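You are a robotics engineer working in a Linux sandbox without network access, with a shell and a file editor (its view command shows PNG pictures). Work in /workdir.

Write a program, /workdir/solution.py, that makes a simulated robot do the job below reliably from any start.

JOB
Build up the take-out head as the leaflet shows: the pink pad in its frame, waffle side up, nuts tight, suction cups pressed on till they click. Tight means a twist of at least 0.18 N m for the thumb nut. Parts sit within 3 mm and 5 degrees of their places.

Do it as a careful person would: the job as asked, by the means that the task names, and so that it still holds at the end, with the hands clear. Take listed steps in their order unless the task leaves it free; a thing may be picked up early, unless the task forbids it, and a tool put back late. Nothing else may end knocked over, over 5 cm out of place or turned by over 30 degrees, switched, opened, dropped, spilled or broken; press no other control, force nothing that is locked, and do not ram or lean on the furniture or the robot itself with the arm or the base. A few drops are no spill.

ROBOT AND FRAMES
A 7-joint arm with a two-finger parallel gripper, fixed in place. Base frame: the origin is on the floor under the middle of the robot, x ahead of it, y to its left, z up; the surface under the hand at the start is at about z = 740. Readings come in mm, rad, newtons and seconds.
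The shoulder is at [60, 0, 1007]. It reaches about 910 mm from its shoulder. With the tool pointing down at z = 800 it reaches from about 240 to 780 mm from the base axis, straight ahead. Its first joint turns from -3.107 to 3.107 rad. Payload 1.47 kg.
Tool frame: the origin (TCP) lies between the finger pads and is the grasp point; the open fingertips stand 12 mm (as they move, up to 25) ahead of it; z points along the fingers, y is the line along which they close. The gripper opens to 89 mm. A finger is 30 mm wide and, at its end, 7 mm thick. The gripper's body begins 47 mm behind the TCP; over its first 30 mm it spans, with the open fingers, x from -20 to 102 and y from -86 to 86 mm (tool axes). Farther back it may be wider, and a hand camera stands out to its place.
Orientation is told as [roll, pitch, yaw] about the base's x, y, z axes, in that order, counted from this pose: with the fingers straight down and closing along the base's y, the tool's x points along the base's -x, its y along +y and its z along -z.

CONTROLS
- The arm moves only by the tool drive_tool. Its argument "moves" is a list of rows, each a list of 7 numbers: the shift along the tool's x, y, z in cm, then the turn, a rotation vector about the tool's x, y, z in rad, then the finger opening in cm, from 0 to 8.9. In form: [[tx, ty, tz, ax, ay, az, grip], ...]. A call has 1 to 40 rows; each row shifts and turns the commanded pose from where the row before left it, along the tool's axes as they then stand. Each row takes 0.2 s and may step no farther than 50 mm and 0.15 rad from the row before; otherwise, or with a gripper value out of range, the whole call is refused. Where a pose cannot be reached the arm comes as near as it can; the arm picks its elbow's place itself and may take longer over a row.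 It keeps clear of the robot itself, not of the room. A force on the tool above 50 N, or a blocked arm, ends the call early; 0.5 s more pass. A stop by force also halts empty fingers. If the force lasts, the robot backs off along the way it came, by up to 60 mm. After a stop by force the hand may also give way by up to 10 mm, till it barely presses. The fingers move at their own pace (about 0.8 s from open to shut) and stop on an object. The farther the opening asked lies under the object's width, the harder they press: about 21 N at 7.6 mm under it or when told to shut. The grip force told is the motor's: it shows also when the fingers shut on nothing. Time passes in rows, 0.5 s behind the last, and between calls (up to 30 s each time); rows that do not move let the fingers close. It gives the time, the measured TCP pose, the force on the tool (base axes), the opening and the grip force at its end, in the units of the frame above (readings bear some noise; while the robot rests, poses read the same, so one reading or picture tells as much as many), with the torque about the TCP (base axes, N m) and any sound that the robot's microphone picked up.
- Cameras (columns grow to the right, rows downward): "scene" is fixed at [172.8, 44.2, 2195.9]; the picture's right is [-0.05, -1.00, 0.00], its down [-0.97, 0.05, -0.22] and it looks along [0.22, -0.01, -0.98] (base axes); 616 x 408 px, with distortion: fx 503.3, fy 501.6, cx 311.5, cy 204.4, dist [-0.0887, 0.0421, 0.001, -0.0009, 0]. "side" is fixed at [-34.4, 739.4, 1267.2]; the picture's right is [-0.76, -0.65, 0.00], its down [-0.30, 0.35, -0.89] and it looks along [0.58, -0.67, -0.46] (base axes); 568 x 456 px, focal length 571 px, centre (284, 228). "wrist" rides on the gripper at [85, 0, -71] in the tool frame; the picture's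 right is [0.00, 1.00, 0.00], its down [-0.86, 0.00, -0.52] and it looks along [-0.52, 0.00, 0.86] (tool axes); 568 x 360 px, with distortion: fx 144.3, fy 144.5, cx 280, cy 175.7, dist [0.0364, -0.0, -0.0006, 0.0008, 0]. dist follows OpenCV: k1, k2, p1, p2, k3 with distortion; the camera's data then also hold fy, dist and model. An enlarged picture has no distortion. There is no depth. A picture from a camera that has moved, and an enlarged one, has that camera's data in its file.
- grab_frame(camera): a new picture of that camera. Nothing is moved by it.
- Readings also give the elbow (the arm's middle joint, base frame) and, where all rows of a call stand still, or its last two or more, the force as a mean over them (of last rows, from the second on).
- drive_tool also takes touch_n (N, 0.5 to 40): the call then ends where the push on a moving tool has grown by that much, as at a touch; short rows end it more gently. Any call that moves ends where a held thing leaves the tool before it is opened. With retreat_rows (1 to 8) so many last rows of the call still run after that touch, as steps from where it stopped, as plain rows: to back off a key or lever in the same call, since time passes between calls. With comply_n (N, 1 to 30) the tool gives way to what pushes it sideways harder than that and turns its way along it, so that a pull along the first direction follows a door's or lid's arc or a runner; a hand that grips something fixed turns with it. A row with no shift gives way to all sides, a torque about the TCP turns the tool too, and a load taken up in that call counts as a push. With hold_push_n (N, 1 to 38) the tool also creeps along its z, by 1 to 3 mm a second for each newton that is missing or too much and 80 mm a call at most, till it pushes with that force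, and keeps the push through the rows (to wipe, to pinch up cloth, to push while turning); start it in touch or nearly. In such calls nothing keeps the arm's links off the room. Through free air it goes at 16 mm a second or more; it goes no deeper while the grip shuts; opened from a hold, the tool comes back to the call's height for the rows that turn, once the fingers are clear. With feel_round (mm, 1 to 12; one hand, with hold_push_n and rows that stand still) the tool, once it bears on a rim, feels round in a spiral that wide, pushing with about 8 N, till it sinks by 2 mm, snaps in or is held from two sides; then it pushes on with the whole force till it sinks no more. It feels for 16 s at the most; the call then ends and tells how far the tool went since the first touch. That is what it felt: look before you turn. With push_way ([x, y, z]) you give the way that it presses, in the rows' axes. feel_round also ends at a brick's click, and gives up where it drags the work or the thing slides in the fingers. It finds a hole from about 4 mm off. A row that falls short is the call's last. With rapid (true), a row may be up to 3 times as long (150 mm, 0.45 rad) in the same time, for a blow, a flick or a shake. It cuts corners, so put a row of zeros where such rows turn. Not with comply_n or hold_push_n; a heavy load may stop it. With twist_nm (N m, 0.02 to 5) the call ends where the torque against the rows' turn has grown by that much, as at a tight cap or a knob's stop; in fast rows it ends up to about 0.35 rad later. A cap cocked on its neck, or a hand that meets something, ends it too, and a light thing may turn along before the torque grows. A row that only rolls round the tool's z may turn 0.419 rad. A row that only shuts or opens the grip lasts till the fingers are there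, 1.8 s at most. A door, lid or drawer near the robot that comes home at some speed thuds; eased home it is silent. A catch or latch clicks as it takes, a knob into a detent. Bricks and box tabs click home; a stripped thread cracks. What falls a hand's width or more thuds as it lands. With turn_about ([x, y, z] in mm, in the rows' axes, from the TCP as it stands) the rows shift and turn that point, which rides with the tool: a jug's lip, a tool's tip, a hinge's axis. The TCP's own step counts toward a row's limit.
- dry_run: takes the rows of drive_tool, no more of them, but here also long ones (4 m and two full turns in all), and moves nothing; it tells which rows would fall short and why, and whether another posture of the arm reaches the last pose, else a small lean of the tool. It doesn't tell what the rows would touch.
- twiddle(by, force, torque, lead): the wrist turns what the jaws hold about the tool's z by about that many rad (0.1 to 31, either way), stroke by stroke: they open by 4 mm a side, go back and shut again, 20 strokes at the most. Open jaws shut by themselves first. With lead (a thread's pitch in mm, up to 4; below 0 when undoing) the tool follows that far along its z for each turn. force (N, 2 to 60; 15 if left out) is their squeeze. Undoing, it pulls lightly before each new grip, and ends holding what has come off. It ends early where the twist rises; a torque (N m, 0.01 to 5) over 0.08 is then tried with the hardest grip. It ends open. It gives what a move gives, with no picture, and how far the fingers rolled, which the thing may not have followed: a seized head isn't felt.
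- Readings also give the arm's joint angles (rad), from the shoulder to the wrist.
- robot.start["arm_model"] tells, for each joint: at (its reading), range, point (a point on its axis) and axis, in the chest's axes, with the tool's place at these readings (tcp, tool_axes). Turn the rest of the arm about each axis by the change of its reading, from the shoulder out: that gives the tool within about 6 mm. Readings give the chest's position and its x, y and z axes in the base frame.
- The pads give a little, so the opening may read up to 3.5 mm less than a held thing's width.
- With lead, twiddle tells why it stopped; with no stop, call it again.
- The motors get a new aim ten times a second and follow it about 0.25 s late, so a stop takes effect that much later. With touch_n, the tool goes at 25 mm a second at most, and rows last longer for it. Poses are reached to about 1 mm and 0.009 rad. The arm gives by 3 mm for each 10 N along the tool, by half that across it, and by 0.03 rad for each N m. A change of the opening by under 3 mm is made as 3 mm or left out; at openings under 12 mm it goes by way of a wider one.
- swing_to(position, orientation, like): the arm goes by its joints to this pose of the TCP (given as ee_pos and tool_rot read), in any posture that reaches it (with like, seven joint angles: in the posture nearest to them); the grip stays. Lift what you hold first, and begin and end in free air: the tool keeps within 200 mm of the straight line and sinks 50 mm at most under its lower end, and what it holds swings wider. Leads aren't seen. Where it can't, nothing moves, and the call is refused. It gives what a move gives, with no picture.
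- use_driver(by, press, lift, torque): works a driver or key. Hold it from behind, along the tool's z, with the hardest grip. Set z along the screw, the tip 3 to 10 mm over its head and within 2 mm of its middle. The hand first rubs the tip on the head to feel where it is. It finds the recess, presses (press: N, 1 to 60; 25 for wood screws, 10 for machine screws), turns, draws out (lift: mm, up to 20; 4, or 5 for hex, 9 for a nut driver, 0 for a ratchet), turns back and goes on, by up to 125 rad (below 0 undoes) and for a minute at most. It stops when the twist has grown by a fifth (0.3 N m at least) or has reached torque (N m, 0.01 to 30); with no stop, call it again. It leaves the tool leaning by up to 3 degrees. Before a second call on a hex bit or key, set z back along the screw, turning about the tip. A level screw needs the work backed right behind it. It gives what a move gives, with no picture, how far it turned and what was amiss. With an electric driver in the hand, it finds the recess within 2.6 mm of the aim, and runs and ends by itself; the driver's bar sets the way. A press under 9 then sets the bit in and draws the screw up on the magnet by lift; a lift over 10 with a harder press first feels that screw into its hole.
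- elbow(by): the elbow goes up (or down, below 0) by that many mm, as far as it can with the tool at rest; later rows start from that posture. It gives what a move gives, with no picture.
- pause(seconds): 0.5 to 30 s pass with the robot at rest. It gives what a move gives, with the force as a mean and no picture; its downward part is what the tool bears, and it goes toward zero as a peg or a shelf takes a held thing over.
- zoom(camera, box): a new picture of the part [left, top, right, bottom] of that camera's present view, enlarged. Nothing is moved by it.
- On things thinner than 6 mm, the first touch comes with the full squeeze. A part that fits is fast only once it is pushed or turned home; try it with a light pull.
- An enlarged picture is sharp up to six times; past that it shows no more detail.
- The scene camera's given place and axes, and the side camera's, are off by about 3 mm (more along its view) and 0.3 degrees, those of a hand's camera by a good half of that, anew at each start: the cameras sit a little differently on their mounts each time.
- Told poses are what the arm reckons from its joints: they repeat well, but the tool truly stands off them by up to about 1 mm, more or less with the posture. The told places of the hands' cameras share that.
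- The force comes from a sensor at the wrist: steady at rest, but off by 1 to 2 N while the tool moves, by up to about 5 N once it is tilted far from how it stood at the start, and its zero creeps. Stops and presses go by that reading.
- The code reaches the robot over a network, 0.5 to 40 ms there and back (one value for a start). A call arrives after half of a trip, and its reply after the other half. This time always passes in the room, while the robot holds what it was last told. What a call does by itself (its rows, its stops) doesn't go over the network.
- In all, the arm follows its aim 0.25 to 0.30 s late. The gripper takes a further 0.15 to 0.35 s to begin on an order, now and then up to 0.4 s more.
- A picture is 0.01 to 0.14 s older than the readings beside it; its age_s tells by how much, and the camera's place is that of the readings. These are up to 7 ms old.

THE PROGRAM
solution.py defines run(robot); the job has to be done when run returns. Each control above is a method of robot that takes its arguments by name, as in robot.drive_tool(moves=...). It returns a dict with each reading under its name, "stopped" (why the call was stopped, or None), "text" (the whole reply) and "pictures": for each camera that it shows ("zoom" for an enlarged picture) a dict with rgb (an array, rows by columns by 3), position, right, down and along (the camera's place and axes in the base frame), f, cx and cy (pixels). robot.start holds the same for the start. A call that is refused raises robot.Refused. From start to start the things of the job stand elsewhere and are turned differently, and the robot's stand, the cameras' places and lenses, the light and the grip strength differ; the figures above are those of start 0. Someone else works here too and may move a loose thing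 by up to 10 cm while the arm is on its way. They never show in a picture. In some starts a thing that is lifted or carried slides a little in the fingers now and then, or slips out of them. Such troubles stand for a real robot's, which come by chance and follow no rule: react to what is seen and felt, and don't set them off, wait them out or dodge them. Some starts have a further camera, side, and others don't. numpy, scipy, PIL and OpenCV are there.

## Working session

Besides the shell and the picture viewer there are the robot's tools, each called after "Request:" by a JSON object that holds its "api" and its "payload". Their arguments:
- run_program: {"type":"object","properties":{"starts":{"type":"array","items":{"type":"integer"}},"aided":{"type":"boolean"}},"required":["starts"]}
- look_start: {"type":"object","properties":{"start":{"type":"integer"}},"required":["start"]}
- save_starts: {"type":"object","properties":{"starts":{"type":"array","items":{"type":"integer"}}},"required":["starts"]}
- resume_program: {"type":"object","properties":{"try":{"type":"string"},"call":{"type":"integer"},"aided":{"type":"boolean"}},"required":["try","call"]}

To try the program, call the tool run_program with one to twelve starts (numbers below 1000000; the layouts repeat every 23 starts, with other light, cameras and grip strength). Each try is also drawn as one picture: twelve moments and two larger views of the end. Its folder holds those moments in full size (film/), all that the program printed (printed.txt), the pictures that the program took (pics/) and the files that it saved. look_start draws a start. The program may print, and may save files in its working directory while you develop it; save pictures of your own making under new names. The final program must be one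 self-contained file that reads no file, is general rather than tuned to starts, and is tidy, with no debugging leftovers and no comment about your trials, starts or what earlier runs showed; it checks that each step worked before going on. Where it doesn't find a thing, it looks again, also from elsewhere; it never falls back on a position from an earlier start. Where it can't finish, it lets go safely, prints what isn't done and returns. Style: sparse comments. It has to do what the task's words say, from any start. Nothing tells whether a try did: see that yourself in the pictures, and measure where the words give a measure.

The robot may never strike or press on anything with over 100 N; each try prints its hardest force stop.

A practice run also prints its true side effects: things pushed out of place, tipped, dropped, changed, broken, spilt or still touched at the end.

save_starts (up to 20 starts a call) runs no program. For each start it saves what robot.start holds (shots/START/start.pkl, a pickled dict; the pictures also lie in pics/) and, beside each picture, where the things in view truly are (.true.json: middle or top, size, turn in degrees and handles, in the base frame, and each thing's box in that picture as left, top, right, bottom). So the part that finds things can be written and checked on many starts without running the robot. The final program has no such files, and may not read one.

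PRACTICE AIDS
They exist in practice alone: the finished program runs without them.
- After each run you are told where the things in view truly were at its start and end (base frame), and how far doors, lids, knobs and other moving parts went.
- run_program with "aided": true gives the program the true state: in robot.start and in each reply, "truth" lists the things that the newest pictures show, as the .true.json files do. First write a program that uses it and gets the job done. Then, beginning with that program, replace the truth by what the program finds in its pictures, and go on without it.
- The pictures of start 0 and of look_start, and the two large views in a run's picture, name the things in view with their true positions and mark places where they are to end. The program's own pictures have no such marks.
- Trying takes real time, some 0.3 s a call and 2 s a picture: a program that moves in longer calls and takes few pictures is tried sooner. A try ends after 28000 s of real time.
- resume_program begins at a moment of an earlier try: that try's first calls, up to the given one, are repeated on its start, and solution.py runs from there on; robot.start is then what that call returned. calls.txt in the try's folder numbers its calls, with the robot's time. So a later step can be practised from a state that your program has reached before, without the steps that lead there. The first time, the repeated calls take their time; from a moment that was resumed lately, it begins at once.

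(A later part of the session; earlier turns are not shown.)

```bash
cd /workdir && cat src/e_arm.py src/f_eyes.py src/g_bench.py
```

```text
# ---------------------------------------------------------------- moving the arm

def tool_turn(yaw, tilt=0.0):
    """The tool's axes at this yaw, leaning by tilt toward the side of the hand camera."""
    return rot(UP * yaw) @ DOWN @ rot((0, tilt, 0))


class Arm:
    def __init__(self, robot):
        self.robot = robot
        model, chest = robot.start["arm_model"], np.array(robot.start["chest position"])
        self.zero = np.array(model["at"])
        self.low, self.high = np.array(model["range"]).T
        self.pivots, self.axes = np.array(model["point"]) + chest, np.array(model["axis"])
        self.tool = pose(np.array(model["tcp"]) + chest, Rotation.from_matrix(np.array(model["tool_axes"]).T).as_matrix())
        self.shoulder = self.pivots[0]
        self.clicks, self.swivel = 0, 0.0
        self.note(robot.start)
        self.aim, self.opening = self.at, min(self.gap, 89.0)

    def note(self, reply):
        self.clicks += any(sound in str(reply.get("heard", "")) for sound in ("snap", "click"))
        self.at = pose(reply["ee_pos"], Rotation.from_euler("xyz", reply["tool_rot"]).as_matrix() @ DOWN)
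        self.joints, self.twist = np.array(reply["joint angles"]), reply["moment"][2]
        self.gap, self.force = reply["finger_gap"], np.array(reply.get("mean force", reply["contact_force"]))
        return reply

    def bearing(self, place):
        return math.atan2(place[1] - self.shoulder[1], place[0] - self.shoulder[0])

    def distance(self, place):
        return norm(place[:2] - self.shoulder[:2])

    def forward(self, joints):
        total, pivots, axes = np.eye(4), [], []
        for change, pivot, axis in zip(joints - self.zero, self.pivots, self.axes):
            pivots.append(apply(total, pivot))
            axes.append(total[:3, :3] @ axis)
            turn = rot(axis * change)
            total = total @ pose(pivot - turn @ pivot, turn)
        return total @ self.tool, np.array(pivots), np.array(axes)

    def joints_for(self, goal, spare=0.12):
        """The joint angles that reach the pose with the elbow up, or None."""
        joints = np.array([self.bearing(goal[:3, 3]), 0.5, 0, 1.6, 0, 1.0, PI - self.split(goal)[1]])
        free = [0, 1, 3, 4, 5, 6]
        if min(norm(apply(goal, (0, 0, back))[:2]) for back in (0, -200)) < 235:
            return None
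        for _ in range(25):
            at, pivots, axes = self.forward(joints)
            error = np.r_[(goal[:3, 3] - at[:3, 3]) / 300, rotvec(goal[:3, :3] @ at[:3, :3].T)]
            if np.abs(error).max() < 1e-3:
                within = (joints > self.low + spare).all() and (joints < self.high - spare).all()
                return joints if within and joints[3] > 0.5 and joints[5] > 0.15 else None
            rates = np.vstack([np.cross(axes, at[:3, 3] - pivots).T / 300, axes.T])[:, free]
            step = np.linalg.solve(rates.T @ rates + 1e-4 * np.eye(6), rates.T @ error)
            joints[free] += step * min(1.0, 0.4 / np.abs(step).max())
        return None

    def reaches(self, *goals):
        return all(self.joints_for(goal) is not None for goal in goals)

    def split(self, at):
        """A tool pose's lean as a rotation vector in its own axes, and its yaw from the arm's bearing."""
        axis = np.cross(-UP, at[:3, 2])
        lean = axis * math.atan2(norm(axis), -at[2, 2]) / max(norm(axis), 1e-9)
        level = rot(-lean) @ at[:3, :3]
        return lean @ level, (math.atan2(-level[0, 1], level[1, 1]) - self.bearing(at[:3, 3])) % (2 * PI)

    def path(self, start, goal, step=45.0):
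        """Poses along a straight line; the wrist turns the way that its range allows."""
        (lean, yaw), (last_lean, last_yaw) = self.split(start), self.split(goal)
        here, there = start[:3, 3], goal[:3, 3]

        def between(share):
            place = here + share * (there - here)
            level = tool_turn(yaw + share * (last_yaw - yaw) + self.bearing(place))
            return pose(place, level @ rot(lean + share * (last_lean - lean)))

        probes = [between(share)[:3, :3] for share in np.linspace(0, 1, 21)]
        turn = 20 * max(norm(rotvec(first.T @ second)) for first, second in zip(probes, probes[1:]))
        count = max(1, math.ceil(norm(there - here) / step), math.ceil(turn / 0.135))
        return [between(share) for share in np.arange(1, count + 1) / count]

    def drive(self, poses, still=0, **options):
        """Runs through the poses; gives why the arm stopped early, or None."""
        poses = [self.aim] + list(poses)
        poses += poses[-1:] * still
        steps = [inverse(a) @ b for a, b in zip(poses, poses[1:])]
        rows = [np.r_[s[:3, 3] / 10, rotvec(s[:3, :3]), self.opening / 10].round(7).tolist() for s in steps]
        for first in range(0, len(rows), 40):
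            stop = self.note(self.robot.drive_tool(moves=rows[first:first + 40], **options))["stopped"]
            goal = poses[min(first + 40, len(rows))]
            error = np.r_[self.at[:3, 3] - goal[:3, 3], rotvec(self.at[:3, :3] @ goal[:3, :3].T)]
            if stop and "row's line" in stop:
                way = goal[:3, 3] - poses[first][:3, 3]
                self.aim = shifted(goal, way * (error[:3] @ way) / max(way @ way, 1e-9))
            elif stop or norm(error[:3]) > 6 + norm(self.force) or norm(error[3:]) > 0.04:
                self.aim, stop = self.at, stop or "fell short"
            elif norm(self.force) < 3:
                self.aim = nudged(goal, error * (0.8 if norm(goal[:3, 3] - poses[first][:3, 3]) > 100 else 0.35))
            else:
                self.aim = goal
            if stop:
                return stop
        return None

    def route(self, goals, step=45.0):
        poses = [self.aim]
        for goal in goals:
            poses += self.path(poses[-1], goal, step)
        return poses[1:]

    def move(self, *goals, step=45.0, still=0, **options):
        return self.drive(self.route(goals, step), still, **options)

    def shift(self, way, **options):
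        return self.move(shifted(self.aim, way), **options)

    def grip(self, opening):
        self.opening = float(np.clip(opening, 0, 89))
        self.drive([], still=2)

    def unwind(self):
        """Rolls the wrist away from the end of its range."""
        if abs(self.split(self.aim)[1] - PI) > 2.6:
            self.drive([self.aim @ flat(yaw=-np.sign(self.joints[6]) * roll) for roll in (0.3, 0.6, 0.9)])

    def raise_elbow(self):
        """The tool stands truest with the elbow straight up."""
        if abs(self.joints[2]) > 0.2 and abs(self.joints[2] - self.swivel) > 0.15:
            self.note(self.robot.elbow(by=150))
            self.swivel = self.joints[2]


# ---------------------------------------------------------------- the cameras

class Eyes:
    def __init__(self, robot, arm):
        self.robot, self.arm = robot, arm
        self.lenses = robot.start["pictures"]
        self.mount = inverse(arm.at) @ camera_pose(self.lenses["wrist"])
        self.scene = camera_pose(self.lenses["scene"])

    def camera(self, name):
        return self.arm.at @ self.mount if name == "wrist" else self.scene

    def whole_pixels(self, camera, points):
        """Where the points lie in a camera's whole picture."""
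        lens = self.lenses[camera]
        seen = apply(inverse(self.camera(camera)), points)
        seen[:, 2] = np.maximum(seen[:, 2], 0.4 * np.linalg.norm(seen[:, :2], axis=1))
        inner = np.array([[lens["f"], 0, lens["cx"]], [0, lens.get("fy", lens["f"]), lens["cy"]], [0, 0, 1]])
        return cv2.projectPoints(seen, np.zeros(3), np.zeros(3), inner, np.array(lens.get("dist", np.zeros(5)), float))[0][:, 0]

    def zoom(self, camera, low, high):
        size = np.array(self.lenses[camera]["rgb"].shape[1::-1], float)
        half = size / 2 * np.clip(((high - low) / size).max(), 1 / 6, 0.98)
        middle = np.clip((low + high) / 2, half, size - half)
        reply = self.robot.zoom(camera=camera, box=[*(middle - half).tolist(), *(middle + half).tolist()])
        covers = hand_shape(self.arm.gap).placed(self.arm.at) if camera == "wrist" else ()
        return View(reply["pictures"]["zoom"], self.camera(camera), covers)

    def look(self, points, margin=10.0, camera="wrist"):
        """An enlarged picture that shows the points and the margin round them."""
        around = np.vstack([np.reshape(points, (-1, 3)) + (i, j, 0) for i in (-margin, margin) for j in (-margin, margin)])
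        pixels = np.clip(self.whole_pixels(camera, around), 0, self.lenses[camera]["rgb"].shape[1::-1])
        return self.zoom(camera, pixels.min(axis=0), pixels.max(axis=0))

    def calibrate(self, views, head):
        """Fits the hand camera's place on the hand, and the head's pose, to views of the head."""
        tools = [view.at @ inverse(self.mount) for view in views]
        fits = [fit(view, HEAD, head, (16, 16, 0, 0, 0, 0.03), (10, 10, 0.1, 0, 0, 0.03)) for view in views]
        good = [(tool, at) for tool, (at, match, _) in zip(tools, fits) if match > 0.55]
        if len(good) < 4:
            raise Trouble("the head doesn't match its pictures")
        rates = np.vstack([np.c_[np.eye(2), -tool[:2, :2]] for tool, _ in good])
        x, y, *offset = np.linalg.lstsq(rates, np.concatenate([at[:2, 3] for _, at in good]), rcond=None)[0]
        head, mount = flat(x, y, TABLE, np.median([yaw_of(at) for _, at in good])), shifted(self.mount, (*offset, 0))

        def head_at(values):
            return nudged(head, np.r_[values[:3], 0, 0, values[3]])

        def sight(view, tool):
            return view, lambda values: inverse(tool @ nudged(mount, values[4:])) @ head_at(values), ()

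        sights, values = list(map(sight, views, tools)), np.zeros(10)
        for _ in range(2):
            values = refine(sights, HEAD, values, np.zeros(10), (2, 2, 0.3, 0.01, *[1.5] * 3, *[0.004] * 3))[0]
        self.mount = nudged(mount, values[4:])
        return head_at(values)


# ---------------------------------------------------------------- what stands where, and how to get at it

SPARE = 9.0        # the fingers open this much wider than a part
HOVER = 48.0       # the hand stands this far back to look
TILTS = (0, 0.17, -0.17, 0.35, -0.35, 0.52, 0.7, 0.85)


# A way to take a part: tool poses that serve alike, the fingers' opening, and the tool's pose
# when it puts the part down on the origin.
Way = collections.namedtuple("Way", "tools opening parked")


def hold_of(kind, tilt=0.0, offset=0.0):
    """The tool's pose in the axes of a part that it holds."""
    turn, dip = tool_turn(0, tilt), abs(math.sin(tilt))
    tip = (offset, 0, kind.grip[0]) + turn[:, 2] * (kind.grip[1] + 6 * dip)
    back = max(0, 2 + 15.5 * dip - tip[2]) / math.cos(tilt)
    return pose(tip - turn[:, 2] * (fingertip(kind.width) + back), turn)


def plain_ways(thing):
    """The ways to take a part that stands upright, the plainest first."""
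    kind = thing.kind
    offsets = (0, 6, 10) if kind.round or kind is PAD else (0, 15, 30, 42)
    holds = {(tilt, side * offset) for tilt in TILTS[:-1] for offset in offsets for side in (-1, 1)}
    for tilt, offset in sorted(holds, key=lambda hold: (abs(hold[0] - 0.01) + 0.3 * (hold[1] / offsets[-1]) ** 2, hold)):
        hold = hold_of(kind, tilt, offset)
        yield Way([thing.at @ flat(yaw=turn) @ hold for turn in kind.turns], kind.width + SPARE, hold)


def turning_holds(thing):
    """Holds on a fallen part that serve both where it lies and on another of its faces, each with a cost."""
    kind, needed = thing.kind, thing.face()[1]
    faces = [(up, quarters, kind.resting(up)) for up, quarters in kind.faces if quarters <= max(0, needed - kind.round)]
    for (point, axis, width), side, angle in itertools.product(kind.pinches, (-1, 1), np.arange(60) * PI / 30):
        across = side * np.eye(3)[axis]
        along = rot(across * angle)[:, axis - 1]
        turn = np.c_[np.cross(across, along), across, along]
        for (up, quarters, rest), offset in itertools.product(faces, range(-12, 13, 3)):
            steep = -np.array([thing.at[2, :3], up]) @ along
            if up[axis] or steep.min() < 0.45:
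                continue
            hold = pose(point + turn @ (offset, 0, -fingertip(width)), turn)
            room = np.array([apply(at @ hold, hand_points(width))[:, 2].min() for at in (thing.at, rest)]) - (TABLE, 0) - 1.8
            lift = np.clip(2.5 * steep[1] - room[1], 0, 5 * kind.round)
            deepest = min(11, *(room + (0, lift + 1e-6)) / steep)
            for depth in {deepest, min(deepest, 4)} if deepest >= 2.5 else ():
                cost = 10 * quarters - 2 * steep.sum() - 0.1 * depth + (offset / 15) ** 2 + abs(point[0]) / 50 + 0.2 * lift
                yield cost, shifted(hold, depth * along), width, shifted(rest, lift * UP)


def turning_ways(thing):
    """The ways to take a fallen part, those that bring it nearest to upright first."""
    kind, body = thing.kind, Shape().block(122, 172, -200, -47, 41)
    turns = kind.turns[::2] if kind.round and abs(thing.at[2, 2]) > 0.95 else (0,)
    for _, hold, width, rest in sorted(turning_holds(thing), key=lambda found: found[0]):
        if (clearance(apply(hold, hand_points(width + SPARE)), kind.shape.solids) > 1
                and clearance(kind.shape.points, body.placed(hold)) > 2):
            yield Way([thing.at @ flat(yaw=turn) @ hold for turn in turns], width + SPARE, rest @ hold)


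def any_ways(thing):
    """The ways to take a part however it lies; a fallen round one is taken like a ball if it can't be turned."""
    kind = thing.kind
    yield from turning_ways(thing) if thing.fallen() else plain_ways(thing)
    if thing.fallen() and kind.round:
        ball = flat(*thing.middle()[:2], TABLE + thing.foot())
        for hold in (hold_of(CUP, tilt) for tilt in TILTS[:-1]):
            yield Way([ball @ flat(yaw=turn) @ hold for turn in kind.turns], kind.width + SPARE, hold)


def poke(place, yaw, tilt):
    """The tool's pose with the lowest corner, or the middle, of the shut fingertips at this place."""
    turn = tool_turn(yaw, tilt)
    return pose(place - turn @ (-15 * np.sign(tilt), 0, fingertip(0)), turn)


def backed(tool, distance=HOVER):
    """The pose from which the hand comes in to this one."""
    return shifted(tool, (UP - tool[:3, 2]) * distance / 2)


def moved(thing, at):
    """How far any part of the thing lies from where this pose puts it."""
    ends = np.array([(-1, 0, 0), (1, 0, 0)]) * (thing.kind.length - thing.kind.width) / 2 + thing.kind.middle
    return min(np.abs(apply(thing.at, ends) - apply(at, ends[::order])).max() for order in (1, -1))


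class Bench:
    def __init__(self, arm):
        self.arm, self.head, self.leaflet = arm, None, None
        self.loose, self.built = [], []

    def standing(self):
        """The solids of the leaflet, the head and what is built on it."""
        solids = [solid for thing in self.built for solid in thing.solids()]
        for shape, at in ((HEAD, self.head), (LEAFLET, self.leaflet)):
            solids += [] if at is None else shape.placed(at)
        return solids

    def solids(self, but=None):
        return self.standing() + [solid for thing in self.loose if thing is not but for solid in thing.solids()]

    def missing(self, kind):
        return kind.count - sum(thing.kind is kind for thing in self.loose + self.built)

    def update(self, plan):
        """Takes over the loose things that a plan shows, and keeps those that it can't show; gives the new ones."""
        old, standing, self.loose = self.loose, self.standing(), []
        for kind in KINDS:
            known = [thing for thing in old if thing.kind is kind]
            found = [(match, next((twin for twin in known if moved(twin, thing.at) < 12), thing))
                     for match, thing in (plan.things(kind, standing) if self.missing(kind) else ()) if match > 0.5]
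            found += [(0.6, thing) for thing in known if not plan.shows(apply(thing.at, kind.corners))]
            self.loose += [thing for thing in known if thing.fallen() or thing.foot() > 1]
            for _, thing in sorted(found, key=lambda pair: -pair[0]):
                core = apply(thing.at, np.linspace(-0.3, 0.3, 7)[:, None] * (kind.length, 0, 0) + 6 * UP)
                if self.missing(kind) and clearance(core, self.solids()) > 2:
                    self.loose.append(thing)
        return [thing for thing in self.loose if thing not in old]

    def room(self, tool, gap, solids):
        """How far the hand stays from everything on its way in to this pose; below 0 where it can't go."""
        points = hand_points(round(gap))
        if apply(tool, points)[:, 2].min() < TABLE + 1 or not self.arm.reaches(tool, backed(tool), shifted(tool, 40 * UP)):
            return -1
        ways = [backed(tool, back) for back in (0, 7, 15, 30, HOVER)] + [shifted(backed(tool), 40 * UP)]
        return clearance(np.vstack([apply(way, points) for way in ways]), solids)

    def best(self, tools, gap, but=None, watch=None):
        """The tool pose with most room, a free view of the watched points and least turning; or None."""
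        solids, now, best, lowest = self.solids(but), self.arm.split(self.arm.aim)[1], None, np.inf

        def turning(tool):
            yaw = self.arm.split(tool)[1]
            return 0.6 * abs(yaw - now) + 3 * max(0, abs(yaw - PI) - 1.9)

        for tool in sorted(tools, key=turning):
            room = self.room(tool, gap, solids) if turning(tool) < lowest else -1
            if room > 1.2:
                cost = turning(tool) + max(0, 9 - room)
                if watch is not None:
                    cost += 12 * hidden(watch, apply(backed(tool), (85, 0, -71)), solids).mean()
                if cost < lowest:
                    best, lowest = tool, cost
        return best

    def grasp(self, thing, at, tools, gap):
        """The best of these tool poses on the thing when it stands at this pose; or None."""
        return self.best(tools, gap, thing, apply(at, thing.kind.corners * (0.7, 0.7, 0.8) + 3 * UP))

    def placing(self, thing, goal, way):
        """The best tool pose for putting the thing at its goal; or None."""
        return self.grasp(thing, goal, [goal @ flat(yaw=turn) @ way.parked for turn in thing.kind.turns], way.opening)

    def choose(self, thing, ways, goal=None):
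        """The first of the ways that can take the thing and suits the goal, with only its best tool pose left; or None."""
        for way in ways(thing):
            tool = self.grasp(thing, thing.at, way.tools, way.opening)
            if tool is not None and (goal is None or self.placing(thing, goal, way) is not None):
                return way._replace(tools=[tool])
        return None

    def slides(self, thing, tool, gap, lengths):
        """The level shifts along which the hand can draw the thing, each with the room that it then has."""
        solids, points = self.solids(thing), apply(thing.at, thing.kind.shape.points[::3])
        both = np.vstack([points, apply(tool, hand_points(round(gap)))])
        start, gain = clearance(both, solids), 0 if thing.fallen() else 0.03
        for angle in np.arange(16) * PI / 8:
            for length in range(6, max(lengths) + 1, 6):
                shift = heading(angle) * length
                if clearance(both + shift, solids) < min(start - 0.3 + gain * length, 6):
                    break
                if length in lengths and self.arm.reaches(shifted(tool, shift), shifted(tool, shift + 40 * UP)):
                    yield shift, self.headroom(thing, shift)

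    def headroom(self, thing, shift=(0, 0, 0)):
        """How far the thing stays from the others when it is lifted."""
        points = apply(thing.at, thing.kind.shape.points[::2]) + shift
        return clearance(np.vstack([points + UP * up for up in (0, 8, 16, 24)]), self.solids(thing))

    def handles(self, thing):
        """The ways to drag a part: by a fitting of an arm, in a slab's recess, or else by pressing on its top."""
        hooked = None if thing.fallen() else thing.kind
        rays = [apply(thing.at, point) + np.outer(np.arange(130), UP) for point, _, _ in thing.kind.pinches[-2:]]
        tops = [ray[distances(ray, thing.solids()) < 0.5][-1] for ray in rays]
        for tilt in (tilt for tilt in TILTS if tilt >= 0):
            tools = []
            for yaw in self.arm.bearing(thing.middle()) + PI + np.arange(-8, 9) * 0.3:
                if hooked is ARM:
                    turn, height = tool_turn(yaw, tilt), 17 + 11 * math.tan(min(tilt, 0.7))
                    tools += [pose(apply(thing.at, (x, 0, height)) - turn[:, 2] * fingertip(14), turn)
                              for x in (-FITTING, FITTING)]
                elif hooked in (PLATE, FRAME):
                    floor, lead = POCKET if hooked is PLATE else 2, heading(yaw) * max(0, 15 - 19 * tilt) * (tilt > 0)
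                    tools += [poke(apply(thing.at, (x, 0, floor)) + lead, yaw, tilt) for x in ((0, -12, 12) if tilt > 0.6 else (0,))]
                else:
                    tools += [poke(top, yaw, tilt) for top in tops]
            yield Way(tools, 24 if hooked is ARM else 0, None)

    def parking(self, thing, way, near):
        """The tool pose that puts the held thing down in easy reach, away from everything else; or None."""
        solids, places = self.solids(), [np.array([x, y, TABLE]) for x in range(340, 581, 30) for y in range(-240, 421, 30)]
        held, space = inverse(way.tools[0]) @ thing.at, thing.kind.length / 2 + (120 if thing.fallen() else 70)

        def cost(place):
            crowding = max(0, space - clearance(place + np.outer((5, 25), UP), solids))
            return 8 * crowding + 8 * max(0, self.arm.distance(place) - 600) + norm(place[:2] - near[:2])

        def can_go_on(tool):
            after = Thing(thing.kind, tool @ held).settle(30)
            return not after.fallen() or self.choose(after, turning_ways)

        for rank, place in enumerate(sorted(places, key=cost)[:60]):
            tools = [flat(*place, yaw) @ way.parked for yaw in np.arange(12) * PI / 6]
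            if thing.fallen():
                # leaning sideways leaves the part well placed for its next quarter turn
                tools = [tool for tool in tools if abs(tool[:3, 1] @ heading(self.arm.bearing(place))) > 0.8]
            tool = self.best(tools, way.opening)
            if tool is not None and (rank > 15 or can_go_on(tool)):
                return tool
        return None
```

```bash
cd /workdir && cat src/h_hand.py
```

```text
# ---------------------------------------------------------------- looking for, taking and putting things

TRAVEL = 885.0     # the height at which the TCP moves about
EMPTY = 7.0        # fingers that shut this far hold nothing
WHOLE_TABLE = (216, -600), (1000, 760)


class Hand:
    def __init__(self, robot):
        self.arm = Arm(robot)
        self.eyes, self.bench = Eyes(robot, self.arm), Bench(self.arm)
        self.thing = self.way = None                    # what is held, and how
        self.planned = self.held = self.seen = None     # its pose in the tool's axes
        self.lost, self.zero = None, np.zeros(3)

    def go(self, *goals, **options):
        self.expect(self.arm.move(*goals, **options))

    def expect(self, stop=None):
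        """Raises Trouble if the held thing is gone or the arm was stopped."""
        if self.thing and stop:
            self.arm.drive([], still=5)
        if self.thing and self.arm.gap < EMPTY:
            thing, self.thing = self.thing, None
            thing.at = flat(*self.arm.at[:2, 3], TABLE)
            self.lose(thing, "slipped out of the fingers")
        if stop:
            raise Trouble(f"the arm was stopped: {stop}")

    def lose(self, thing, how):
        self.lost = thing
        raise Trouble(f"the {thing.kind.name} {how}")

    def drawn_in(self, tool, radius):
        place = tool[:3, 3]
        return shifted(tool, -heading(self.arm.bearing(place)) * max(0, self.arm.distance(place) - radius))

    def over(self, tool):
        """The pose at travel height over this one, drawn in as far as the reach asks."""
        tops = [apply(thing.at, thing.kind.corners)[:, 2].max() + 55 for thing in self.bench.loose]
        height = max([TRAVEL] + tops) + (self.thing.kind.radius if self.thing and self.thing.fallen() else 0)
        high = shifted(tool, UP * max(0, height - tool[2, 3]))
        options = (self.drawn_in(high, self.arm.distance(high[:3, 3]) - inward) for inward in range(0, 80, 5))
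        return next((option for option in options if self.arm.reaches(option)), high)

    def travel(self, goal):
        arm, ends = self.arm, [self.over(self.arm.aim), self.over(goal)]
        leaflet = [] if self.bench.leaflet is None else LEAFLET.placed(self.bench.leaflet)
        points = hand_points(round(max(arm.gap, arm.opening)))
        straighten = max(norm(arm.split(end)[0]) for end in ends) > 0.75
        for radius, upright in ((1e4, straighten), (600, straighten), (600, True), (480, True)):
            middle = [self.drawn_in(end @ pose(turn=rot(-arm.split(end)[0] * upright)), radius) for end in ends]
            goals = [ends[0], *middle, ends[1]]
            goals = [goal for goal, before in zip(goals, [arm.aim] + goals) if not np.allclose(goal, before)]
            if all(arm.reaches(tool) and clearance(apply(tool, points), leaflet) > 12 for tool in arm.route(goals)[1::2]):
                break
        self.go(*goals, step=32 if self.thing else 45)
        arm.raise_elbow()
        self.go(goal, step=25, still=2)
        self.zero = arm.force

    def park(self):
        place = self.arm.shoulder + 330 * heading(-0.95)
        self.travel(pose((*place[:2], 1020), tool_turn(PI - 0.95)))

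    # looking

    def scene_views(self):
        self.park()
        return [self.eyes.look([(x + i, y + j, TABLE) for i in (-115, 115) for j in (-210, 210)], 45, "scene")
                for x in (355, 585, 815) for y in (-340, 80, 500)]

    def overlook(self, place, half=130.0, distance=170.0, yaws=np.arange(12) * PI / 6):
        """A view of the hand camera of the table round this place, or None."""
        place = np.array([*place[:2], TABLE])
        for tilt in (0, 0.3, 0.6, 0.85):
            turns = [tool_turn(self.arm.bearing(place) + yaw, tilt) for yaw in yaws]
            tools = [pose(place - turn @ (25, 0, distance + 60 * tilt), turn) for turn in turns]
            tool = self.bench.best(tools, 30, watch=place + np.array([(0, 0, 5)]))
            if tool is not None:
                self.arm.opening = 30
                self.travel(tool)
                return self.eyes.look([place, place + 60 * UP], half)
        return None

    def sweep(self):
        """Views of the hand camera all over the table."""
        for radius, count, way in ((400, 5, 1), (600, 7, -1), (780, 7, 1)):
            for bearing in np.linspace(-0.85, 0.95, count)[::way]:
                place = self.arm.shoulder + radius * heading(bearing)
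                view = self.overlook(place, 150, 210)
                if view:
                    yield place, view

    def identify(self, kind, place):
        """Looks from three sides for a thing that lies any way up near this place; tells whether it found one."""
        sides = [PI + side + np.linspace(-0.6, 0.6, 5) for side in (-1.8, 0, 1.8)]
        views = list(filter(None, (self.overlook(place, 2.1 * kind.radius, 140 + kind.radius, yaws) for yaws in sides)))
        thing, worth = locate(views, kind, place, self.bench.solids()) if views else (None, 0)
        if worth > 0.6:
            thing.least_match = 0.45
            self.bench.loose.append(thing.settle(5))
        return worth > 0.6

    def looks(self, near):
        """Ever wider looks at the table, each as views and the two corners of what they cover."""
        def around(place, half):
            return np.maximum(place[:2] - half, (WHOLE_TABLE[0][0], -1e4)), place[:2] + half

        view = None if near is None else self.overlook(near)
        if view:
            yield [view], *around(near, 170)
        yield self.scene_views(), *WHOLE_TABLE
        for place, view in self.sweep():
            yield [view], *around(place, 190)

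    def suspects(self, kind, near, plan, views, corners):
        """Places where a fallen thing of this kind may lie."""
        bench = self.bench
        if not kind.hues:
            middles = [apply(bench.head, (x, 0, 0)) for x in (-70, 70)]
            return [] if len(views) == 1 else middles if near is None else [near, *middles]
        on_head = [at for at in Plan(views, *corners, 55).blobs(kind) if (np.abs((inverse(bench.head) @ at)[:2, 3]) < (150, 80)).all()]
        known = [thing.middle()[:2] for thing in bench.loose + bench.built if thing.kind is kind]
        return [at[:3, 3] for at in plan.blobs(kind) + on_head if all(norm(at[:2, 3] - place) > 14 for place in known)]

    def search(self, kind, near=None):
        """Looks for what is missing of this kind, first near the place where it was last."""
        bench, in_vain = self.bench, []

        def check(kind, place):
            if bench.missing(kind) and all(other is not kind or norm(place[:2] - spot) > kind.radius / 2 for other, spot in in_vain):
                if not self.identify(kind, place):
                    in_vain.append((kind, place[:2]))

        for count, (views, *corners) in enumerate(self.looks(near)):
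            plan = Plan(views, *corners, 14, bench.standing())
            for thing in bench.update(plan):
                bench.loose.remove(thing)
                check(thing.kind, thing.middle())
            for place in self.suspects(kind, near, plan, views, corners):
                check(kind, place)
            if not any(map(bench.missing, KINDS if count == 0 and len(views) == 1 else [kind])):
                return

    def examine(self, thing, at, spans, sigmas, margin=12.0):
        """The thing's pose near this one, as the hand camera sees it now, and how well it matches.

        Spans and sigmas count away from the camera, across its view and upward.
        """
        view = self.eyes.look(apply(at, thing.kind.corners), margin)
        scale, axes = np.r_[np.ones(5), not thing.kind.round or abs(at[2, 2]) < 0.99], rot(UP * (yaw_of(view.at) - PI / 2))
        at, match, share = fit(view, thing.kind.shape, at, spans * scale, sigmas * scale, self.bench.solids(thing), axes)
        return at, match * min(1, 3 * share)

    def sight(self, thing, way):
        """Goes to look at a loose thing; tells whether it stands where it was thought to."""
        self.arm.opening = way.opening
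        self.travel(backed(way.tools[0]))
        at, match = self.examine(thing, thing.at, (9, 9, 0, 0, 0, 0.1), (8, 8, 0.3, 0, 0, 0.1), 18)
        shift = moved(thing, at)
        if match < (thing.least_match if shift < 4 else 0.7):
            self.lose(thing, "wasn't where it had been")
        thing.at = at
        return shift < 6

    def in_hand(self, guess, spans, sigmas):
        """Where the held thing seems to be in the tool's axes, and how well it matches there."""
        kind, at = self.thing.kind, self.arm.at @ guess
        view, shape = self.eyes.look(apply(at, kind.corners)), SQUASHED_CUP if kind is CUP else kind.shape
        at, match, _ = fit(view, shape, at, spans, sigmas, axes=at[:3, :3])
        return inverse(self.arm.at) @ at, match

    def follow_slide(self):
        """Takes note of how far the held thing has slid down in the fingers."""
        before, first_match = self.seen
        now, match = self.in_hand(before @ flat(z=-4), (0, 0.6, 5, 0, 0, 0), (0.15, 0.6, 6, 0, 0.004, 0))
        slide = (inverse(before) @ now)[2, 3]
        if match > 0.7 * first_match and slide < -1:
            self.held = self.held @ flat(z=slide)

    # taking

    def approach(self, thing, ways, goal=None):
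        """Looks at the thing and goes down toward it in the first of the ways that will do; gives that way, or None."""
        way = self.bench.choose(thing, ways, goal)
        for _ in range(4):
            if way is None:
                return None
            stayed = self.sight(thing, way)
            first, way = way, self.bench.choose(thing, ways, goal)
            if way and stayed and way.opening == first.opening:
                change = inverse(first.tools[0]) @ way.tools[0]
                if norm(rotvec(change[:3, :3])) < 0.3 and norm(change[:3, 3]) < 12:
                    self.go(backed(way.tools[0], 32), step=20)
                    return way
        raise Trouble(f"the {thing.kind.name} doesn't stay put")

    def pick(self, thing, goal=None):
        """Takes and lifts the thing, in a hold that also suits its goal; tells whether there was one."""
        arm, bench, fallen = self.arm, self.bench, thing.fallen()
        way = self.approach(thing, any_ways, goal)
        if way is None:
            return False
        tool, width, way_out = way.tools[0], way.opening - SPARE, np.zeros(3)
        if thing.foot() < 5 and bench.headroom(thing) < 2:
            slides = bench.slides(thing, tool, width, (12, 24, 42))
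            way_out = min(slides, key=lambda slide: norm(slide[0]) - 8 * min(slide[1], 6), default=[way_out])[0]
        self.go(tool, step=5, touch_n=5)
        arm.grip(0)
        if not (EMPTY if fallen else width - 8) < arm.gap < width + 4:
            raise Trouble(f"the fingers missed the {thing.kind.name}")
        # the fingers square the part and bring it to their middle
        error = inverse(arm.at) @ tool
        self.planned = inverse(tool) @ thing.at
        self.held = pose(error[:3, 3] * (1, 0, 1), rot(rotvec(error[:3, :3]) * (0, 1, 0))) @ self.planned
        bench.loose.remove(thing)
        self.thing, self.way = thing, way
        if goal is not None:
            self.seen = self.in_hand(self.held, (3, 0.8, 0, 0, 0, 0), (3, 0.6, 0, 0, 0, 0))
        if way_out.any():
            self.go(shifted(tool, 0.5 * UP), shifted(tool, way_out + 0.5 * UP), step=6)
        self.go(shifted(tool, way_out + 40 * UP), step=15)
        return True

    def drag(self, thing):
        """Draws a part along the table to where it can be taken."""
        arm, bench = self.arm, self.bench

        def cost(slide):
            shift, room = slide
            return max(0, arm.distance(thing.middle() + shift) - 660) + 3 * max(0, 35 - room) + 0.15 * norm(shift)

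        way = self.approach(thing, bench.handles)
        if way is None:
            raise Trouble(f"the hand can't get at the {thing.kind.name}")
        tool, slides = way.tools[0], list(bench.slides(thing, way.tools[0], way.opening, range(30, 241, 30)))
        if not slides:
            raise Trouble(f"the {thing.kind.name} is hemmed in")
        shift = min(slides, key=cost)[0]
        if thing.kind in (FRAME, ARM) and not thing.fallen():
            self.go(tool, step=5, touch_n=5)
            arm.grip(0)
        else:
            self.go(backed(tool, 8), step=5, touch_n=5)
            self.lower(tool[2, 3] - 1, 2.0 if thing.kind is PLATE else 5.0, -6)
        slack = shift / norm(shift) * (not way.opening)
        stop = arm.shift(shift + 12 * slack, step=5, touch_n=14)
        thing.at = shifted(thing.at, shift * ((arm.at - tool)[:3, 3] @ shift / (shift @ shift) if stop else 1))
        arm.move(shifted(arm.at, -2 * slack))
        arm.grip(way.opening)
        self.go(backed(arm.aim), step=15)
        bench.loose.remove(thing)
        self.search(thing.kind, thing.middle())

    def fetch(self, thing):
        """Brings a thing out into the open, and nearer to upright if it has fallen over."""
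        if self.pick(thing):
            self.set_down()
        else:
            self.drag(thing)

    # putting

    def lower(self, height, force, least=-2.5):
        """Sinks toward this height of the TCP, giving way sideways, till the hand bears that force or something clicks.

        Gives how far over the height it stays.
        """
        arm, clicks, touched = self.arm, self.arm.clicks, np.inf
        for _ in range(30):
            load, left = arm.force - self.zero, arm.at[2, 3] - height
            if load[2] > force or left < least + 0.7 or arm.clicks > clicks:
                break
            if load[2] < 1.2 and 2 < left < touched - 1.5:
                arm.shift(UP * (height + least - arm.aim[2, 3]), step=3, touch_n=3.5)
                self.expect(arm.drive([], still=2))
                touched = arm.at[2, 3] - height
            else:
                self.expect(arm.shift(np.r_[0.25 * load[:2], -1.5], still=2))
        return arm.at[2, 3] - height

    def let_go(self, slack=0.0):
        """Eases off, opens the fingers and stands back; gives the thing."""
        thing, arm = self.thing, self.arm
        arm.move(arm.at)
        self.thing, thing.at, thing.least_match = None, arm.at @ self.held, 0.75
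        self.bench.loose.append(thing.settle(slack))
        arm.grip(self.way.opening)
        self.go(backed(arm.aim), step=15, still=2)
        return thing

    def set_down(self):
        """Puts the held thing on a free part of the table."""
        tool = self.bench.parking(self.thing, self.way, self.arm.at[:3, 3])
        if tool is None:
            raise Trouble(f"there is no room to put the {self.thing.kind.name} down")
        self.travel(shifted(tool, 30 * UP))
        self.lower(tool[2, 3], 2.5)
        self.let_go(30)
        self.go(self.over(self.arm.aim), step=25)

    def insert(self, goal, entry, depth, force):
        """Brings the held thing to its goal, which it enters from entry mm over it, till at most depth are left."""
        kind, tool, clicks = self.thing.kind, self.bench.placing(self.thing, goal, self.way), self.arm.clicks
        if tool is None:
            raise Trouble(f"the hand can't get at the place of the {kind.name}")
        self.travel(shifted(tool, UP * max(entry + 20, 40)))
        self.follow_slide()
        tool = tool @ self.planned @ inverse(self.held)
        self.arm.move(shifted(tool, UP * (entry + 4)), step=8, touch_n=5)
        offsets = [(0, 0, 0)] + [radius * heading(k * 2 * PI / n) for radius, n in ((1.3, 4), (2.6, 6)) for k in range(n)]
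        for offset in offsets:
            self.go(shifted(tool, offset + UP * (self.arm.at[2, 3] - tool[2, 3])), still=2)
            left = self.lower(tool[2, 3], force)
            while left > depth and self.arm.clicks == clicks and self.rub(tool):
                left = self.lower(tool[2, 3], force)
            if left <= depth or self.arm.clicks > clicks:
                return
            self.go(shifted(self.arm.at, 4 * UP))
        self.go(shifted(self.arm.aim, UP * (entry + 10 - left)), step=6)
        raise Trouble(f"the {kind.name} doesn't go into its place")

    def rub(self, tool):
        """Circles with a light push where the held thing has caught; tells whether it sank."""
        caught = self.arm.at[2, 3]
        middle = shifted(tool, UP * (caught - tool[2, 3] - 2))
        for radius in (1.6, 2.8):
            circle = [shifted(middle, radius * heading(k * PI / 4)) for k in range(9)]
            self.expect(self.arm.drive(circle + [middle], still=1))
            if self.arm.at[2, 3] < caught - 0.9:
                return True
        return False
```

```bash
cd /workdir && cat src/i_job.py dbg.py summ.py
```

```text
# ---------------------------------------------------------------- the job

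class Job(Hand):
    def __init__(self, robot):
        super().__init__(robot)
        self.troubles, self.troubled = (Trouble, robot.Refused), False
        self.clicks = 0     # how many clicks had been heard before the present cup

    def find_head(self, views):
        """Finds the leaflet and the head in these views; tells whether the head was there."""
        bench, low, high = self.bench, (300, -450), (900, 650)
        plan = Plan(views, low, high, DECK, bench.standing())
        fits = [fit(plan.view_of(at[:3, 3]), HEAD, at, (8, 8, 0, 0, 0, 0.05), (8, 8, 0.3, 0, 0, 0.05))
                for at in plan.outlines(HEAD, DECK, 5, True)]
        fits = [(match, at) for at, match, share in fits if match > 0.58 and share > 0.5]
        bench.head = max(fits, key=lambda pair: pair[0])[1] if fits else None
        return bool(fits)

    def find_leaflet(self, view):
        guesses = [flat(840, 150, TABLE, turn - PI / 2) for turn in (-0.25, 0, 0.25)]
        fits = [fit(view, LEAFLET, at, (130, 420, 0, 0, 0, 0.15), (100, 100, 0.5, 0, 0, 0.2)) for at in guesses]
        at, match, share = max(fits, key=lambda result: result[1])
        self.bench.leaflet = at if match > 0.55 and share > 0.3 else None
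        return self.bench.leaflet is not None

    def survey(self):
        arm, bench, eyes = self.arm, self.bench, self.eyes
        arm.unwind()
        views = self.scene_views()
        if not self.find_leaflet(eyes.look([(x, y, TABLE + z) for x, z in ((650, 0), (1100, 270)) for y in (-400, 700)], 0, "scene")):
            self.travel(pose((480, 150, 1040), tool_turn(PI + 0.3, 0.9)))
            self.find_leaflet(eyes.look([(850, y, TABLE + z) for z in (0, 270) for y in (-400, 700)]))
        if not self.find_head(views) and not any(self.find_head([view]) for _, view in self.sweep()):
            raise Trouble("the head wasn't found")
        rough, shots = bench.head, []
        arm.opening = 60
        corners = apply(rough, [(x, y, z) for x in (-128, 128) for y in (-40, 40) for z in (10, 60)])
        for yaw, height, along in ((0.8, 125, 60), (2.35, 125, -60), (3.9, 125, 60), (5.5, 125, -60), (4.7, 200, 110), (1.6, 200, -110)):
            place = apply(rough, (along, 0, height))
            self.travel(self.over(pose(place, tool_turn(arm.bearing(place) + yaw))))
            shots.append(eyes.look(corners, 8))
        bench.head = eyes.calibrate(shots, rough)
        error = np.r_[(bench.head - rough)[:2, 3], 0]
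        eyes.scene = shifted(eyes.scene, error)
        for view in views:
            view.at = eyes.scene
        if bench.leaflet is not None:
            bench.leaflet = shifted(bench.leaflet, error)
        bench.update(Plan(views, *WHOLE_TABLE, 14, bench.standing()))
        for kind in KINDS:
            if bench.missing(kind):
                self.search(kind)

    def take(self, kind, goal):
        """Takes a thing of this kind in a hold that suits its goal; one that has fallen comes first."""
        def cost(thing):
            return norm(thing.middle() - goal[:3, 3]) + 500 * thing.failures - 1500 * (thing.fallen() or thing.foot() > 1)

        for _ in range(8):
            if not any(thing.kind is kind for thing in self.bench.loose):
                self.search(kind)
            thing = min((thing for thing in self.bench.loose if thing.kind is kind), key=cost, default=None)
            if thing is None:
                raise Trouble(f"no {kind.name} was found")
            thing.failures += 1
            if not thing.fallen() and self.pick(thing, goal):
                thing.failures -= 1
                return
            self.fetch(thing)
        raise Trouble(f"no {kind.name} could be taken")

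    def confirm(self, thing, goal):
        """Checks that the thing sits at its goal."""
        guess = goal @ flat(yaw=PI * round(yaw_of(inverse(goal) @ thing.at) / PI))
        at, match = self.examine(thing, guess, (2, 2, 0, 0, 0, 0.02), (1.5, 1.5, 0.5, 0.02, 0.02, 0.02))
        off = inverse(guess) @ at
        if match < 0.5 or norm(off[:3, 3]) > 2 or norm(rotvec(off[:3, :3])) > 0.04:
            self.lose(thing, "doesn't sit in its place")
        thing.at = levelled(at)
        return thing

    def already_at(self, kind, goal, above):
        """The thing that an earlier attempt left on this goal, at most so far above it; or None."""
        for thing in self.bench.loose:
            height = (thing.at - goal)[2, 3]
            if thing.kind is kind and not thing.fallen() and -3 < height < above and moved(thing, shifted(goal, height * UP)) < 2:
                return thing
        return None

    def put(self, kind, goal, entry, depth, force):
        self.take(kind, goal)
        self.insert(goal, entry, depth, force)
        return self.let_go()

    def lay(self, kind, goal, entry):
        return self.already_at(kind, goal, 2) or self.confirm(self.put(kind, goal, entry, 1.6, 6.0), goal)

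    def nut_height(self, nut, seat):
        """How far over its seat the nut stands on the stud."""
        at, match = self.examine(nut, shifted(seat, 7 * UP), (0, 1.5, 9, 0, 0, 0), (0.2, 1, 9, 0, 0, 0))
        if match < 0.5:
            self.lose(nut, "isn't on its stud")
        nut.at = at
        return at[2, 3] - seat[2, 3]

    def arc(self, nut, seat):
        """The poses of the longest clockwise stroke round the seated nut."""
        solids, bearing = self.bench.solids(nut), self.arm.bearing(seat[:3, 3])
        for tilt in (0, 0.17, 0.35, 0.52):
            runs, step = [[]], 0.13 if tilt else 0.4
            for yaw in np.arange(PI + 2.2, PI - 2.21, -step):
                tool = flat(*seat[:3, 3], bearing + yaw) @ hold_of(NUT, tilt)
                if self.arm.reaches(tool, shifted(tool, 15 * UP)) and clearance(apply(tool, hand_points(35)), solids) > 1:
                    runs[-1].append(tool)
                else:
                    runs.append([])
            run = max(runs, key=len)
            if len(run) * step > 1.1:
                return run, step
        raise Trouble("the hand can't turn the nut")

    def screw(self, seat, entry):
        arm, nut = self.arm, self.already_at(NUT, seat, entry - 1) or self.put(NUT, seat, entry, entry - 2.5, 3.0)
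        arc, step = self.arc(nut, seat)
        arm.opening = NUT.width + SPARE
        self.travel(shifted(arc[len(arc) // 2], 35 * UP))
        height = self.nut_height(nut, seat)
        self.go(shifted(arc[0], 35 * UP))
        self.go(shifted(arc[0], height * UP), step=5, touch_n=5)
        feed = PITCH * step * (len(arc) - 1) / (2 * PI)
        for stroke in range(math.ceil(2.5 * entry / feed)):
            arm.grip(0)
            push = 3.0 if height > 5 else 0.5
            stop = arm.drive([shifted(tool, (height - push) * UP) for tool in arc], twist_nm=0.13)
            arm.grip(NUT.width + SPARE)
            done = int(np.argmax([np.trace(tool[:3, :3].T @ arm.at[:3, :3]) for tool in arc]))
            self.expect(arm.drive([shifted(tool, height * UP) for tool in arc[done::-1]], still=1))
            height = self.nut_height(nut, seat) if stop or stroke % 3 == 2 else max(0, height - feed)
            if height < 1.3 and (stop or stroke % 3 == 2 and height < 0.5) and self.tighten(seat, arc[0]):
                self.go(backed(arm.aim), step=15)
                return nut
        raise Trouble("the nut doesn't get tight")

    def tighten(self, seat, tool):
        """Turns the nut on, the fingers slipping round it, till it has twice borne the twist; False if it still runs."""
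        arm, twists = self.arm, []
        for stroke in range(12):
            self.go(tool)
            zero = arm.twist
            arm.grip(0)
            for angle in np.arange(6) * 0.15 + stroke % 3 * 0.04:
                self.expect(arm.drive([seat @ flat(yaw=-angle - 0.05 * k) @ inverse(seat) @ tool for k in (1, 2, 3)]))
                twists.append(arm.twist - zero)
            arm.grip(NUT.width + SPARE)
            seated = max(twists[-6:]) > TIGHT / 2
            if not seated or sorted(twists)[-2] >= TIGHT:
                break
        else:
            print(f"The fingers slip round a nut at {max(twists):.2f} N m; it may not be tight.")
        self.go(tool)
        return seated

    def plug(self, seat):
        """Presses a cup onto its fitting: in the fingers, and with the fingertips if it hasn't clicked by then."""
        arm, cup, entry = self.arm, self.already_at(CUP, seat, 5), NIPPLE - SHOULDER
        if cup is None:
            self.clicks = arm.clicks
            cup = self.confirm(self.put(CUP, seat, entry, 4.0, 14.0), seat)
        for force in (16, 24):
            if arm.clicks > self.clicks:
                return cup
            top = seat[:3, 3] + UP * CUP.height
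            tools = (self.bench.best([poke(top, yaw, tilt) for yaw in CUP.turns], 0, cup) for tilt in TILTS)
            tool = next((tool for tool in tools if tool is not None), None)
            if tool is not None:
                arm.opening = 0
                self.travel(shifted(tool, 15 * UP))
                self.lower(tool[2, 3], force, -6)
                self.go(backed(tool), step=15)
        if arm.clicks == self.clicks:
            print("A suction cup is on its fitting, but no click was heard.")
        return cup

    def clear_arms_way(self):
        """Moves loose things away from where the arms are to go."""
        ways = [solid for side in (-1, 1) for solid in Shape().block(20, 120, 0, 60, side * OUTER).placed(self.bench.head)]
        for _ in range(8):
            near = [thing for thing in self.bench.loose
                    if thing.foot() > 1 or clearance(apply(thing.at, thing.kind.shape.points), ways) < 22]
            if near:
                self.fetch(near[0])

    def steps(self):
        bench = self.bench
        yield "find the head", self.survey
        head = bench.head
        yield "backing plate", lambda: self.lay(PLATE, head @ flat(z=DECK), INNER_TIP - DECK)
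        yield "pad", lambda: self.lay(PAD, flat(*bench.built[0].at[:2, 3], head[2, 3] + DECK + POCKET, yaw_of(head)), 5)
        top = DECK + PLATE.height
        yield "pad frame", lambda: self.lay(FRAME, head @ flat(z=top), INNER_TIP - top)
        top += FRAME.height
        for side in (-1, 1):
            yield "nut on the frame", lambda: self.screw(head @ flat(side * INNER, 0, top), INNER_TIP - top)
        yield "room for the arms", self.clear_arms_way
        for side in (-1, 1):
            yield "cup arm", lambda: self.lay(ARM, head @ flat(side * OUTER, 0, GROOVE, PI / 2), OUTER_TIP - GROOVE)
        for side in (-1, 1):
            yield "nut on an arm", lambda: self.screw(head @ flat(side * OUTER, 0, GROOVE + 14), OUTER_TIP - GROOVE - 14)
        for bar, x in itertools.product([thing for thing in bench.built if thing.kind is ARM], (-FITTING, FITTING)):
            yield "suction cup", lambda: self.plug(flat(*apply(bar.at, (x, 0, 0))[:2], head[2, 3] + GROOVE + SHOULDER))

    def clear_hand(self):
        """Gets the hand empty and clear of everything."""
        arm = self.arm
        if self.thing:
            self.expect(arm.shift(UP * max(0, TRAVEL - 20 - arm.aim[2, 3]), step=8))
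            self.set_down()
        else:
            arm.grip(max(arm.opening, arm.gap + 6))
            arm.move(backed(arm.aim, 30), step=8)
            arm.move(self.over(arm.aim), step=25)
            arm.unwind()

    def find_lost(self):
        thing = self.lost
        if thing in self.bench.loose:
            self.bench.loose.remove(thing)
        self.search(thing.kind, thing.middle())
        self.lost = None

    def attempt(self, step, tries):
        """Does a step, putting things right and starting it over after any trouble; tells whether it worked."""
        for _ in range(tries):
            try:
                if self.troubled:
                    self.clear_hand()
                if self.lost:
                    self.find_lost()
                self.troubled = False
                thing = step()
            except self.troubles as trouble:
                print(f"Trouble: {trouble}.")
                self.troubled = True
            else:
                if thing:
                    self.bench.loose.remove(thing)
                    self.bench.built.append(thing)
                return True
        return False


def run(robot):
    job = Job(robot)
    for name, step in job.steps():
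        if not job.attempt(step, 12):
            print(f"Not done: {name}, and the steps after it.")
            job.lost = None
            break
    else:
        print("The take-out head is built.")
    job.attempt(job.park, 3)


import pickle as _pk, time as _tm
_LOG = open('log.txt', 'w', buffering=1)
_VIEWS = []
def _f(x):
    if isinstance(x, np.ndarray):
        if x.shape == (4, 4): return '[%.1f %.1f %.1f y%.3f l%.3f]' % (*x[:3, 3], yaw_of(x), min(lean_of(x), PI - lean_of(x)))
        return np.round(x, 2).tolist()
    if isinstance(x, (float, np.floating)): return round(float(x), 2)
    if isinstance(x, Thing): return '<%s %s>' % (x.kind.name, _f(x.at))
    if isinstance(x, Kind): return x.name
    if isinstance(x, Way): return 'Way(%s %s %s)' % (_f(x.tools[0]), x.opening, _f(x.parked))
    if isinstance(x, tuple): return '(' + ' '.join(str(_f(y)) for y in x) + ')'
    if callable(x) or isinstance(x, (list, View, Plan)): return '.'
    return x
def dlog(*a):
    print(*[_f(x) for x in a], file=_LOG)
class Spy:
    def __init__(s, robot):
        s._r = robot; s.start = robot.start; s.Refused = robot.Refused; s.n = 0; s.p = 0
    def __getattr__(s, name):
        f = getattr(s._r, name)
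        def call(**k):
            r = f(**k); s.n += 1
            if name in ('zoom', 'grab_frame'):
                dlog('  #%d' % s.n, name, k.get('camera'), 'pic', s.p); s.p += 1
            elif name != 'dry_run':
                opt = ' '.join('%s=%s' % (a, b) for a, b in k.items() if a not in ('moves', 'position', 'orientation', 'like'))
                stop = (r['stopped'] or '')
                stop = 'TOUCH' if "row's line" in stop else 'TWIST' if 'torque grew' in stop else stop[:150]
                dlog('  #%d' % s.n, name[:2], len(k.get('moves', [])), opt, 't%.0f' % r['time'], *r['ee_pos'], '|', *r['tool_rot'], 'F', *r['contact_force'], 'Mz', r['moment'][2], 'g', r['finger_gap'], r['gripper_force'], 'q3', r['joint angles'][2], stop, ('HEARD ' + str(r['heard'])) if 'heard' in r else '')
            return r
        return call
def _wrap(cls, name, pre=False):
    f = getattr(cls, name)
    def g(self, *a, **k):
        if pre: dlog(name.upper(), *a)
        try: r = f(self, *a, **k)
        except Trouble as e:
            if name in ('lay', 'screw', 'plug', 'survey', 'clear_hand', 'find_lost', 'clear_arms_way'): dlog('TROUBLE in', name, str(e))
            raise
        if not pre: dlog(name.upper(), *[x for x in a[:2] if not isinstance(x, tuple)], '->', r)
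        if name == 'calibrate': dlog('MOUNT', self.mount[:3, 3], rotvec(self.mount[:3, :3]) * 100)
        if name == 'update': dlog('LOOSE', *['%s%s(%.0f,%.0f,%.0f)' % ('*' * (t in r), t.kind.name.split()[-1], *t.at[:3, 3]) for t in self.loose])
        return r
    setattr(cls, name, g)
for _n in ('examine', 'in_hand', 'rub', 'tighten', 'lower', 'nut_height', 'find_head', 'find_leaflet', 'approach'):
    _wrap(Job, _n)
for _n in ('lay', 'screw', 'plug', 'survey', 'clear_hand', 'find_lost', 'pick', 'drag', 'fetch', 'set_down', 'insert', 'search', 'identify', 'clear_arms_way', 'confirm'):
    _wrap(Job, _n, True)
_wrap(Eyes, 'calibrate'); _wrap(Bench, 'update')
_locate = locate
def locate(views, kind, place, solids):
    t = _tm.time(); r = _locate(views, kind, place, solids); dlog('LOCATE', len(views), r[0], 'up', r[0].at[2, :3], 'worth', r[1], 'cpu', _tm.time() - t); return r
_zoom = Eyes.zoom
def _z(self, camera, low, high):
    v = _zoom(self, camera, low, high)
    _VIEWS.append(dict(at=v.at, arm=self.arm.at, gap=self.arm.gap, camera=camera)); _pk.dump(_VIEWS, open('views.pkl', 'wb'))
    return v
Eyes.zoom = _z
_run = run
def run(robot):
    _run(Spy(robot))
import re,sys
def summ(path,full=False):
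    t='0'; out=[]; lows=[]; nt=0
    for l in open(path):
        l=l.strip()
        if l.startswith('#'):
            m=re.search(r' t(\d+) ',l)
            if m: t=m.group(1)
            if 'HEARD' in l and 'snap' not in l: out.append('heard:'+l.split('HEARD ')[1][:12])
            if 'force on' in l or 'blocked' in l: out.append('!!'+l[-90:])
            continue
        w=l.split()[0] if l else ''
        name=lambda:re.search(r'(plate|pad frame|pad|arm|nut|cup(?! arm))',l.replace('cup arm','arm')).group(1).split()[-1]
        if w in('LAY',): out.append('\n t%s %s:'%(t,name()))
        elif w=='SCREW': out.append('\n t%s nut:'%t)
        elif w=='PLUG': out.append('\n t%s cup:'%t)
        elif w=='TROUBLE': out.append('[T@%s %s]'%(t,l.split(' ',3)[3]))
        elif w in('DRAG','FETCH'): out.append(w.lower()+'('+name()+')')
        elif w in('SET_DOWN','SEARCH','RUB'): out.append(w.lower()+('!' if 'False' in l else ''))
        elif w=='LOCATE': out.append('loc(%s %s up%s w%s)'%(name(),','.join(re.search(r'\[(\S+) (\S+) (\S+)',l).groups()),re.search(r'up \[.*, (\S+)\]',l).group(1),re.search(r'worth (\S+)',l).group(1)))
        elif w=='TIGHTEN': out.append('tight' if 'True' in l else 'loose')
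        elif w=='UPDATE': out.append('upd')
        elif w in('EXAMINE','IN_HAND'):
            m=float(l.rsplit(' ',1)[1][:-1])
            if m<(.8 if w=='EXAMINE' else .5): out.append('%s%.2f'%(w[0].lower(),m))
    return ' '.join(out)
for s in sys.argv[2:]:
    r=summ(f'runs/{sys.argv[1]}_start{s}/log.txt'); print('== start',s,r.replace('\n t',' |'))
```

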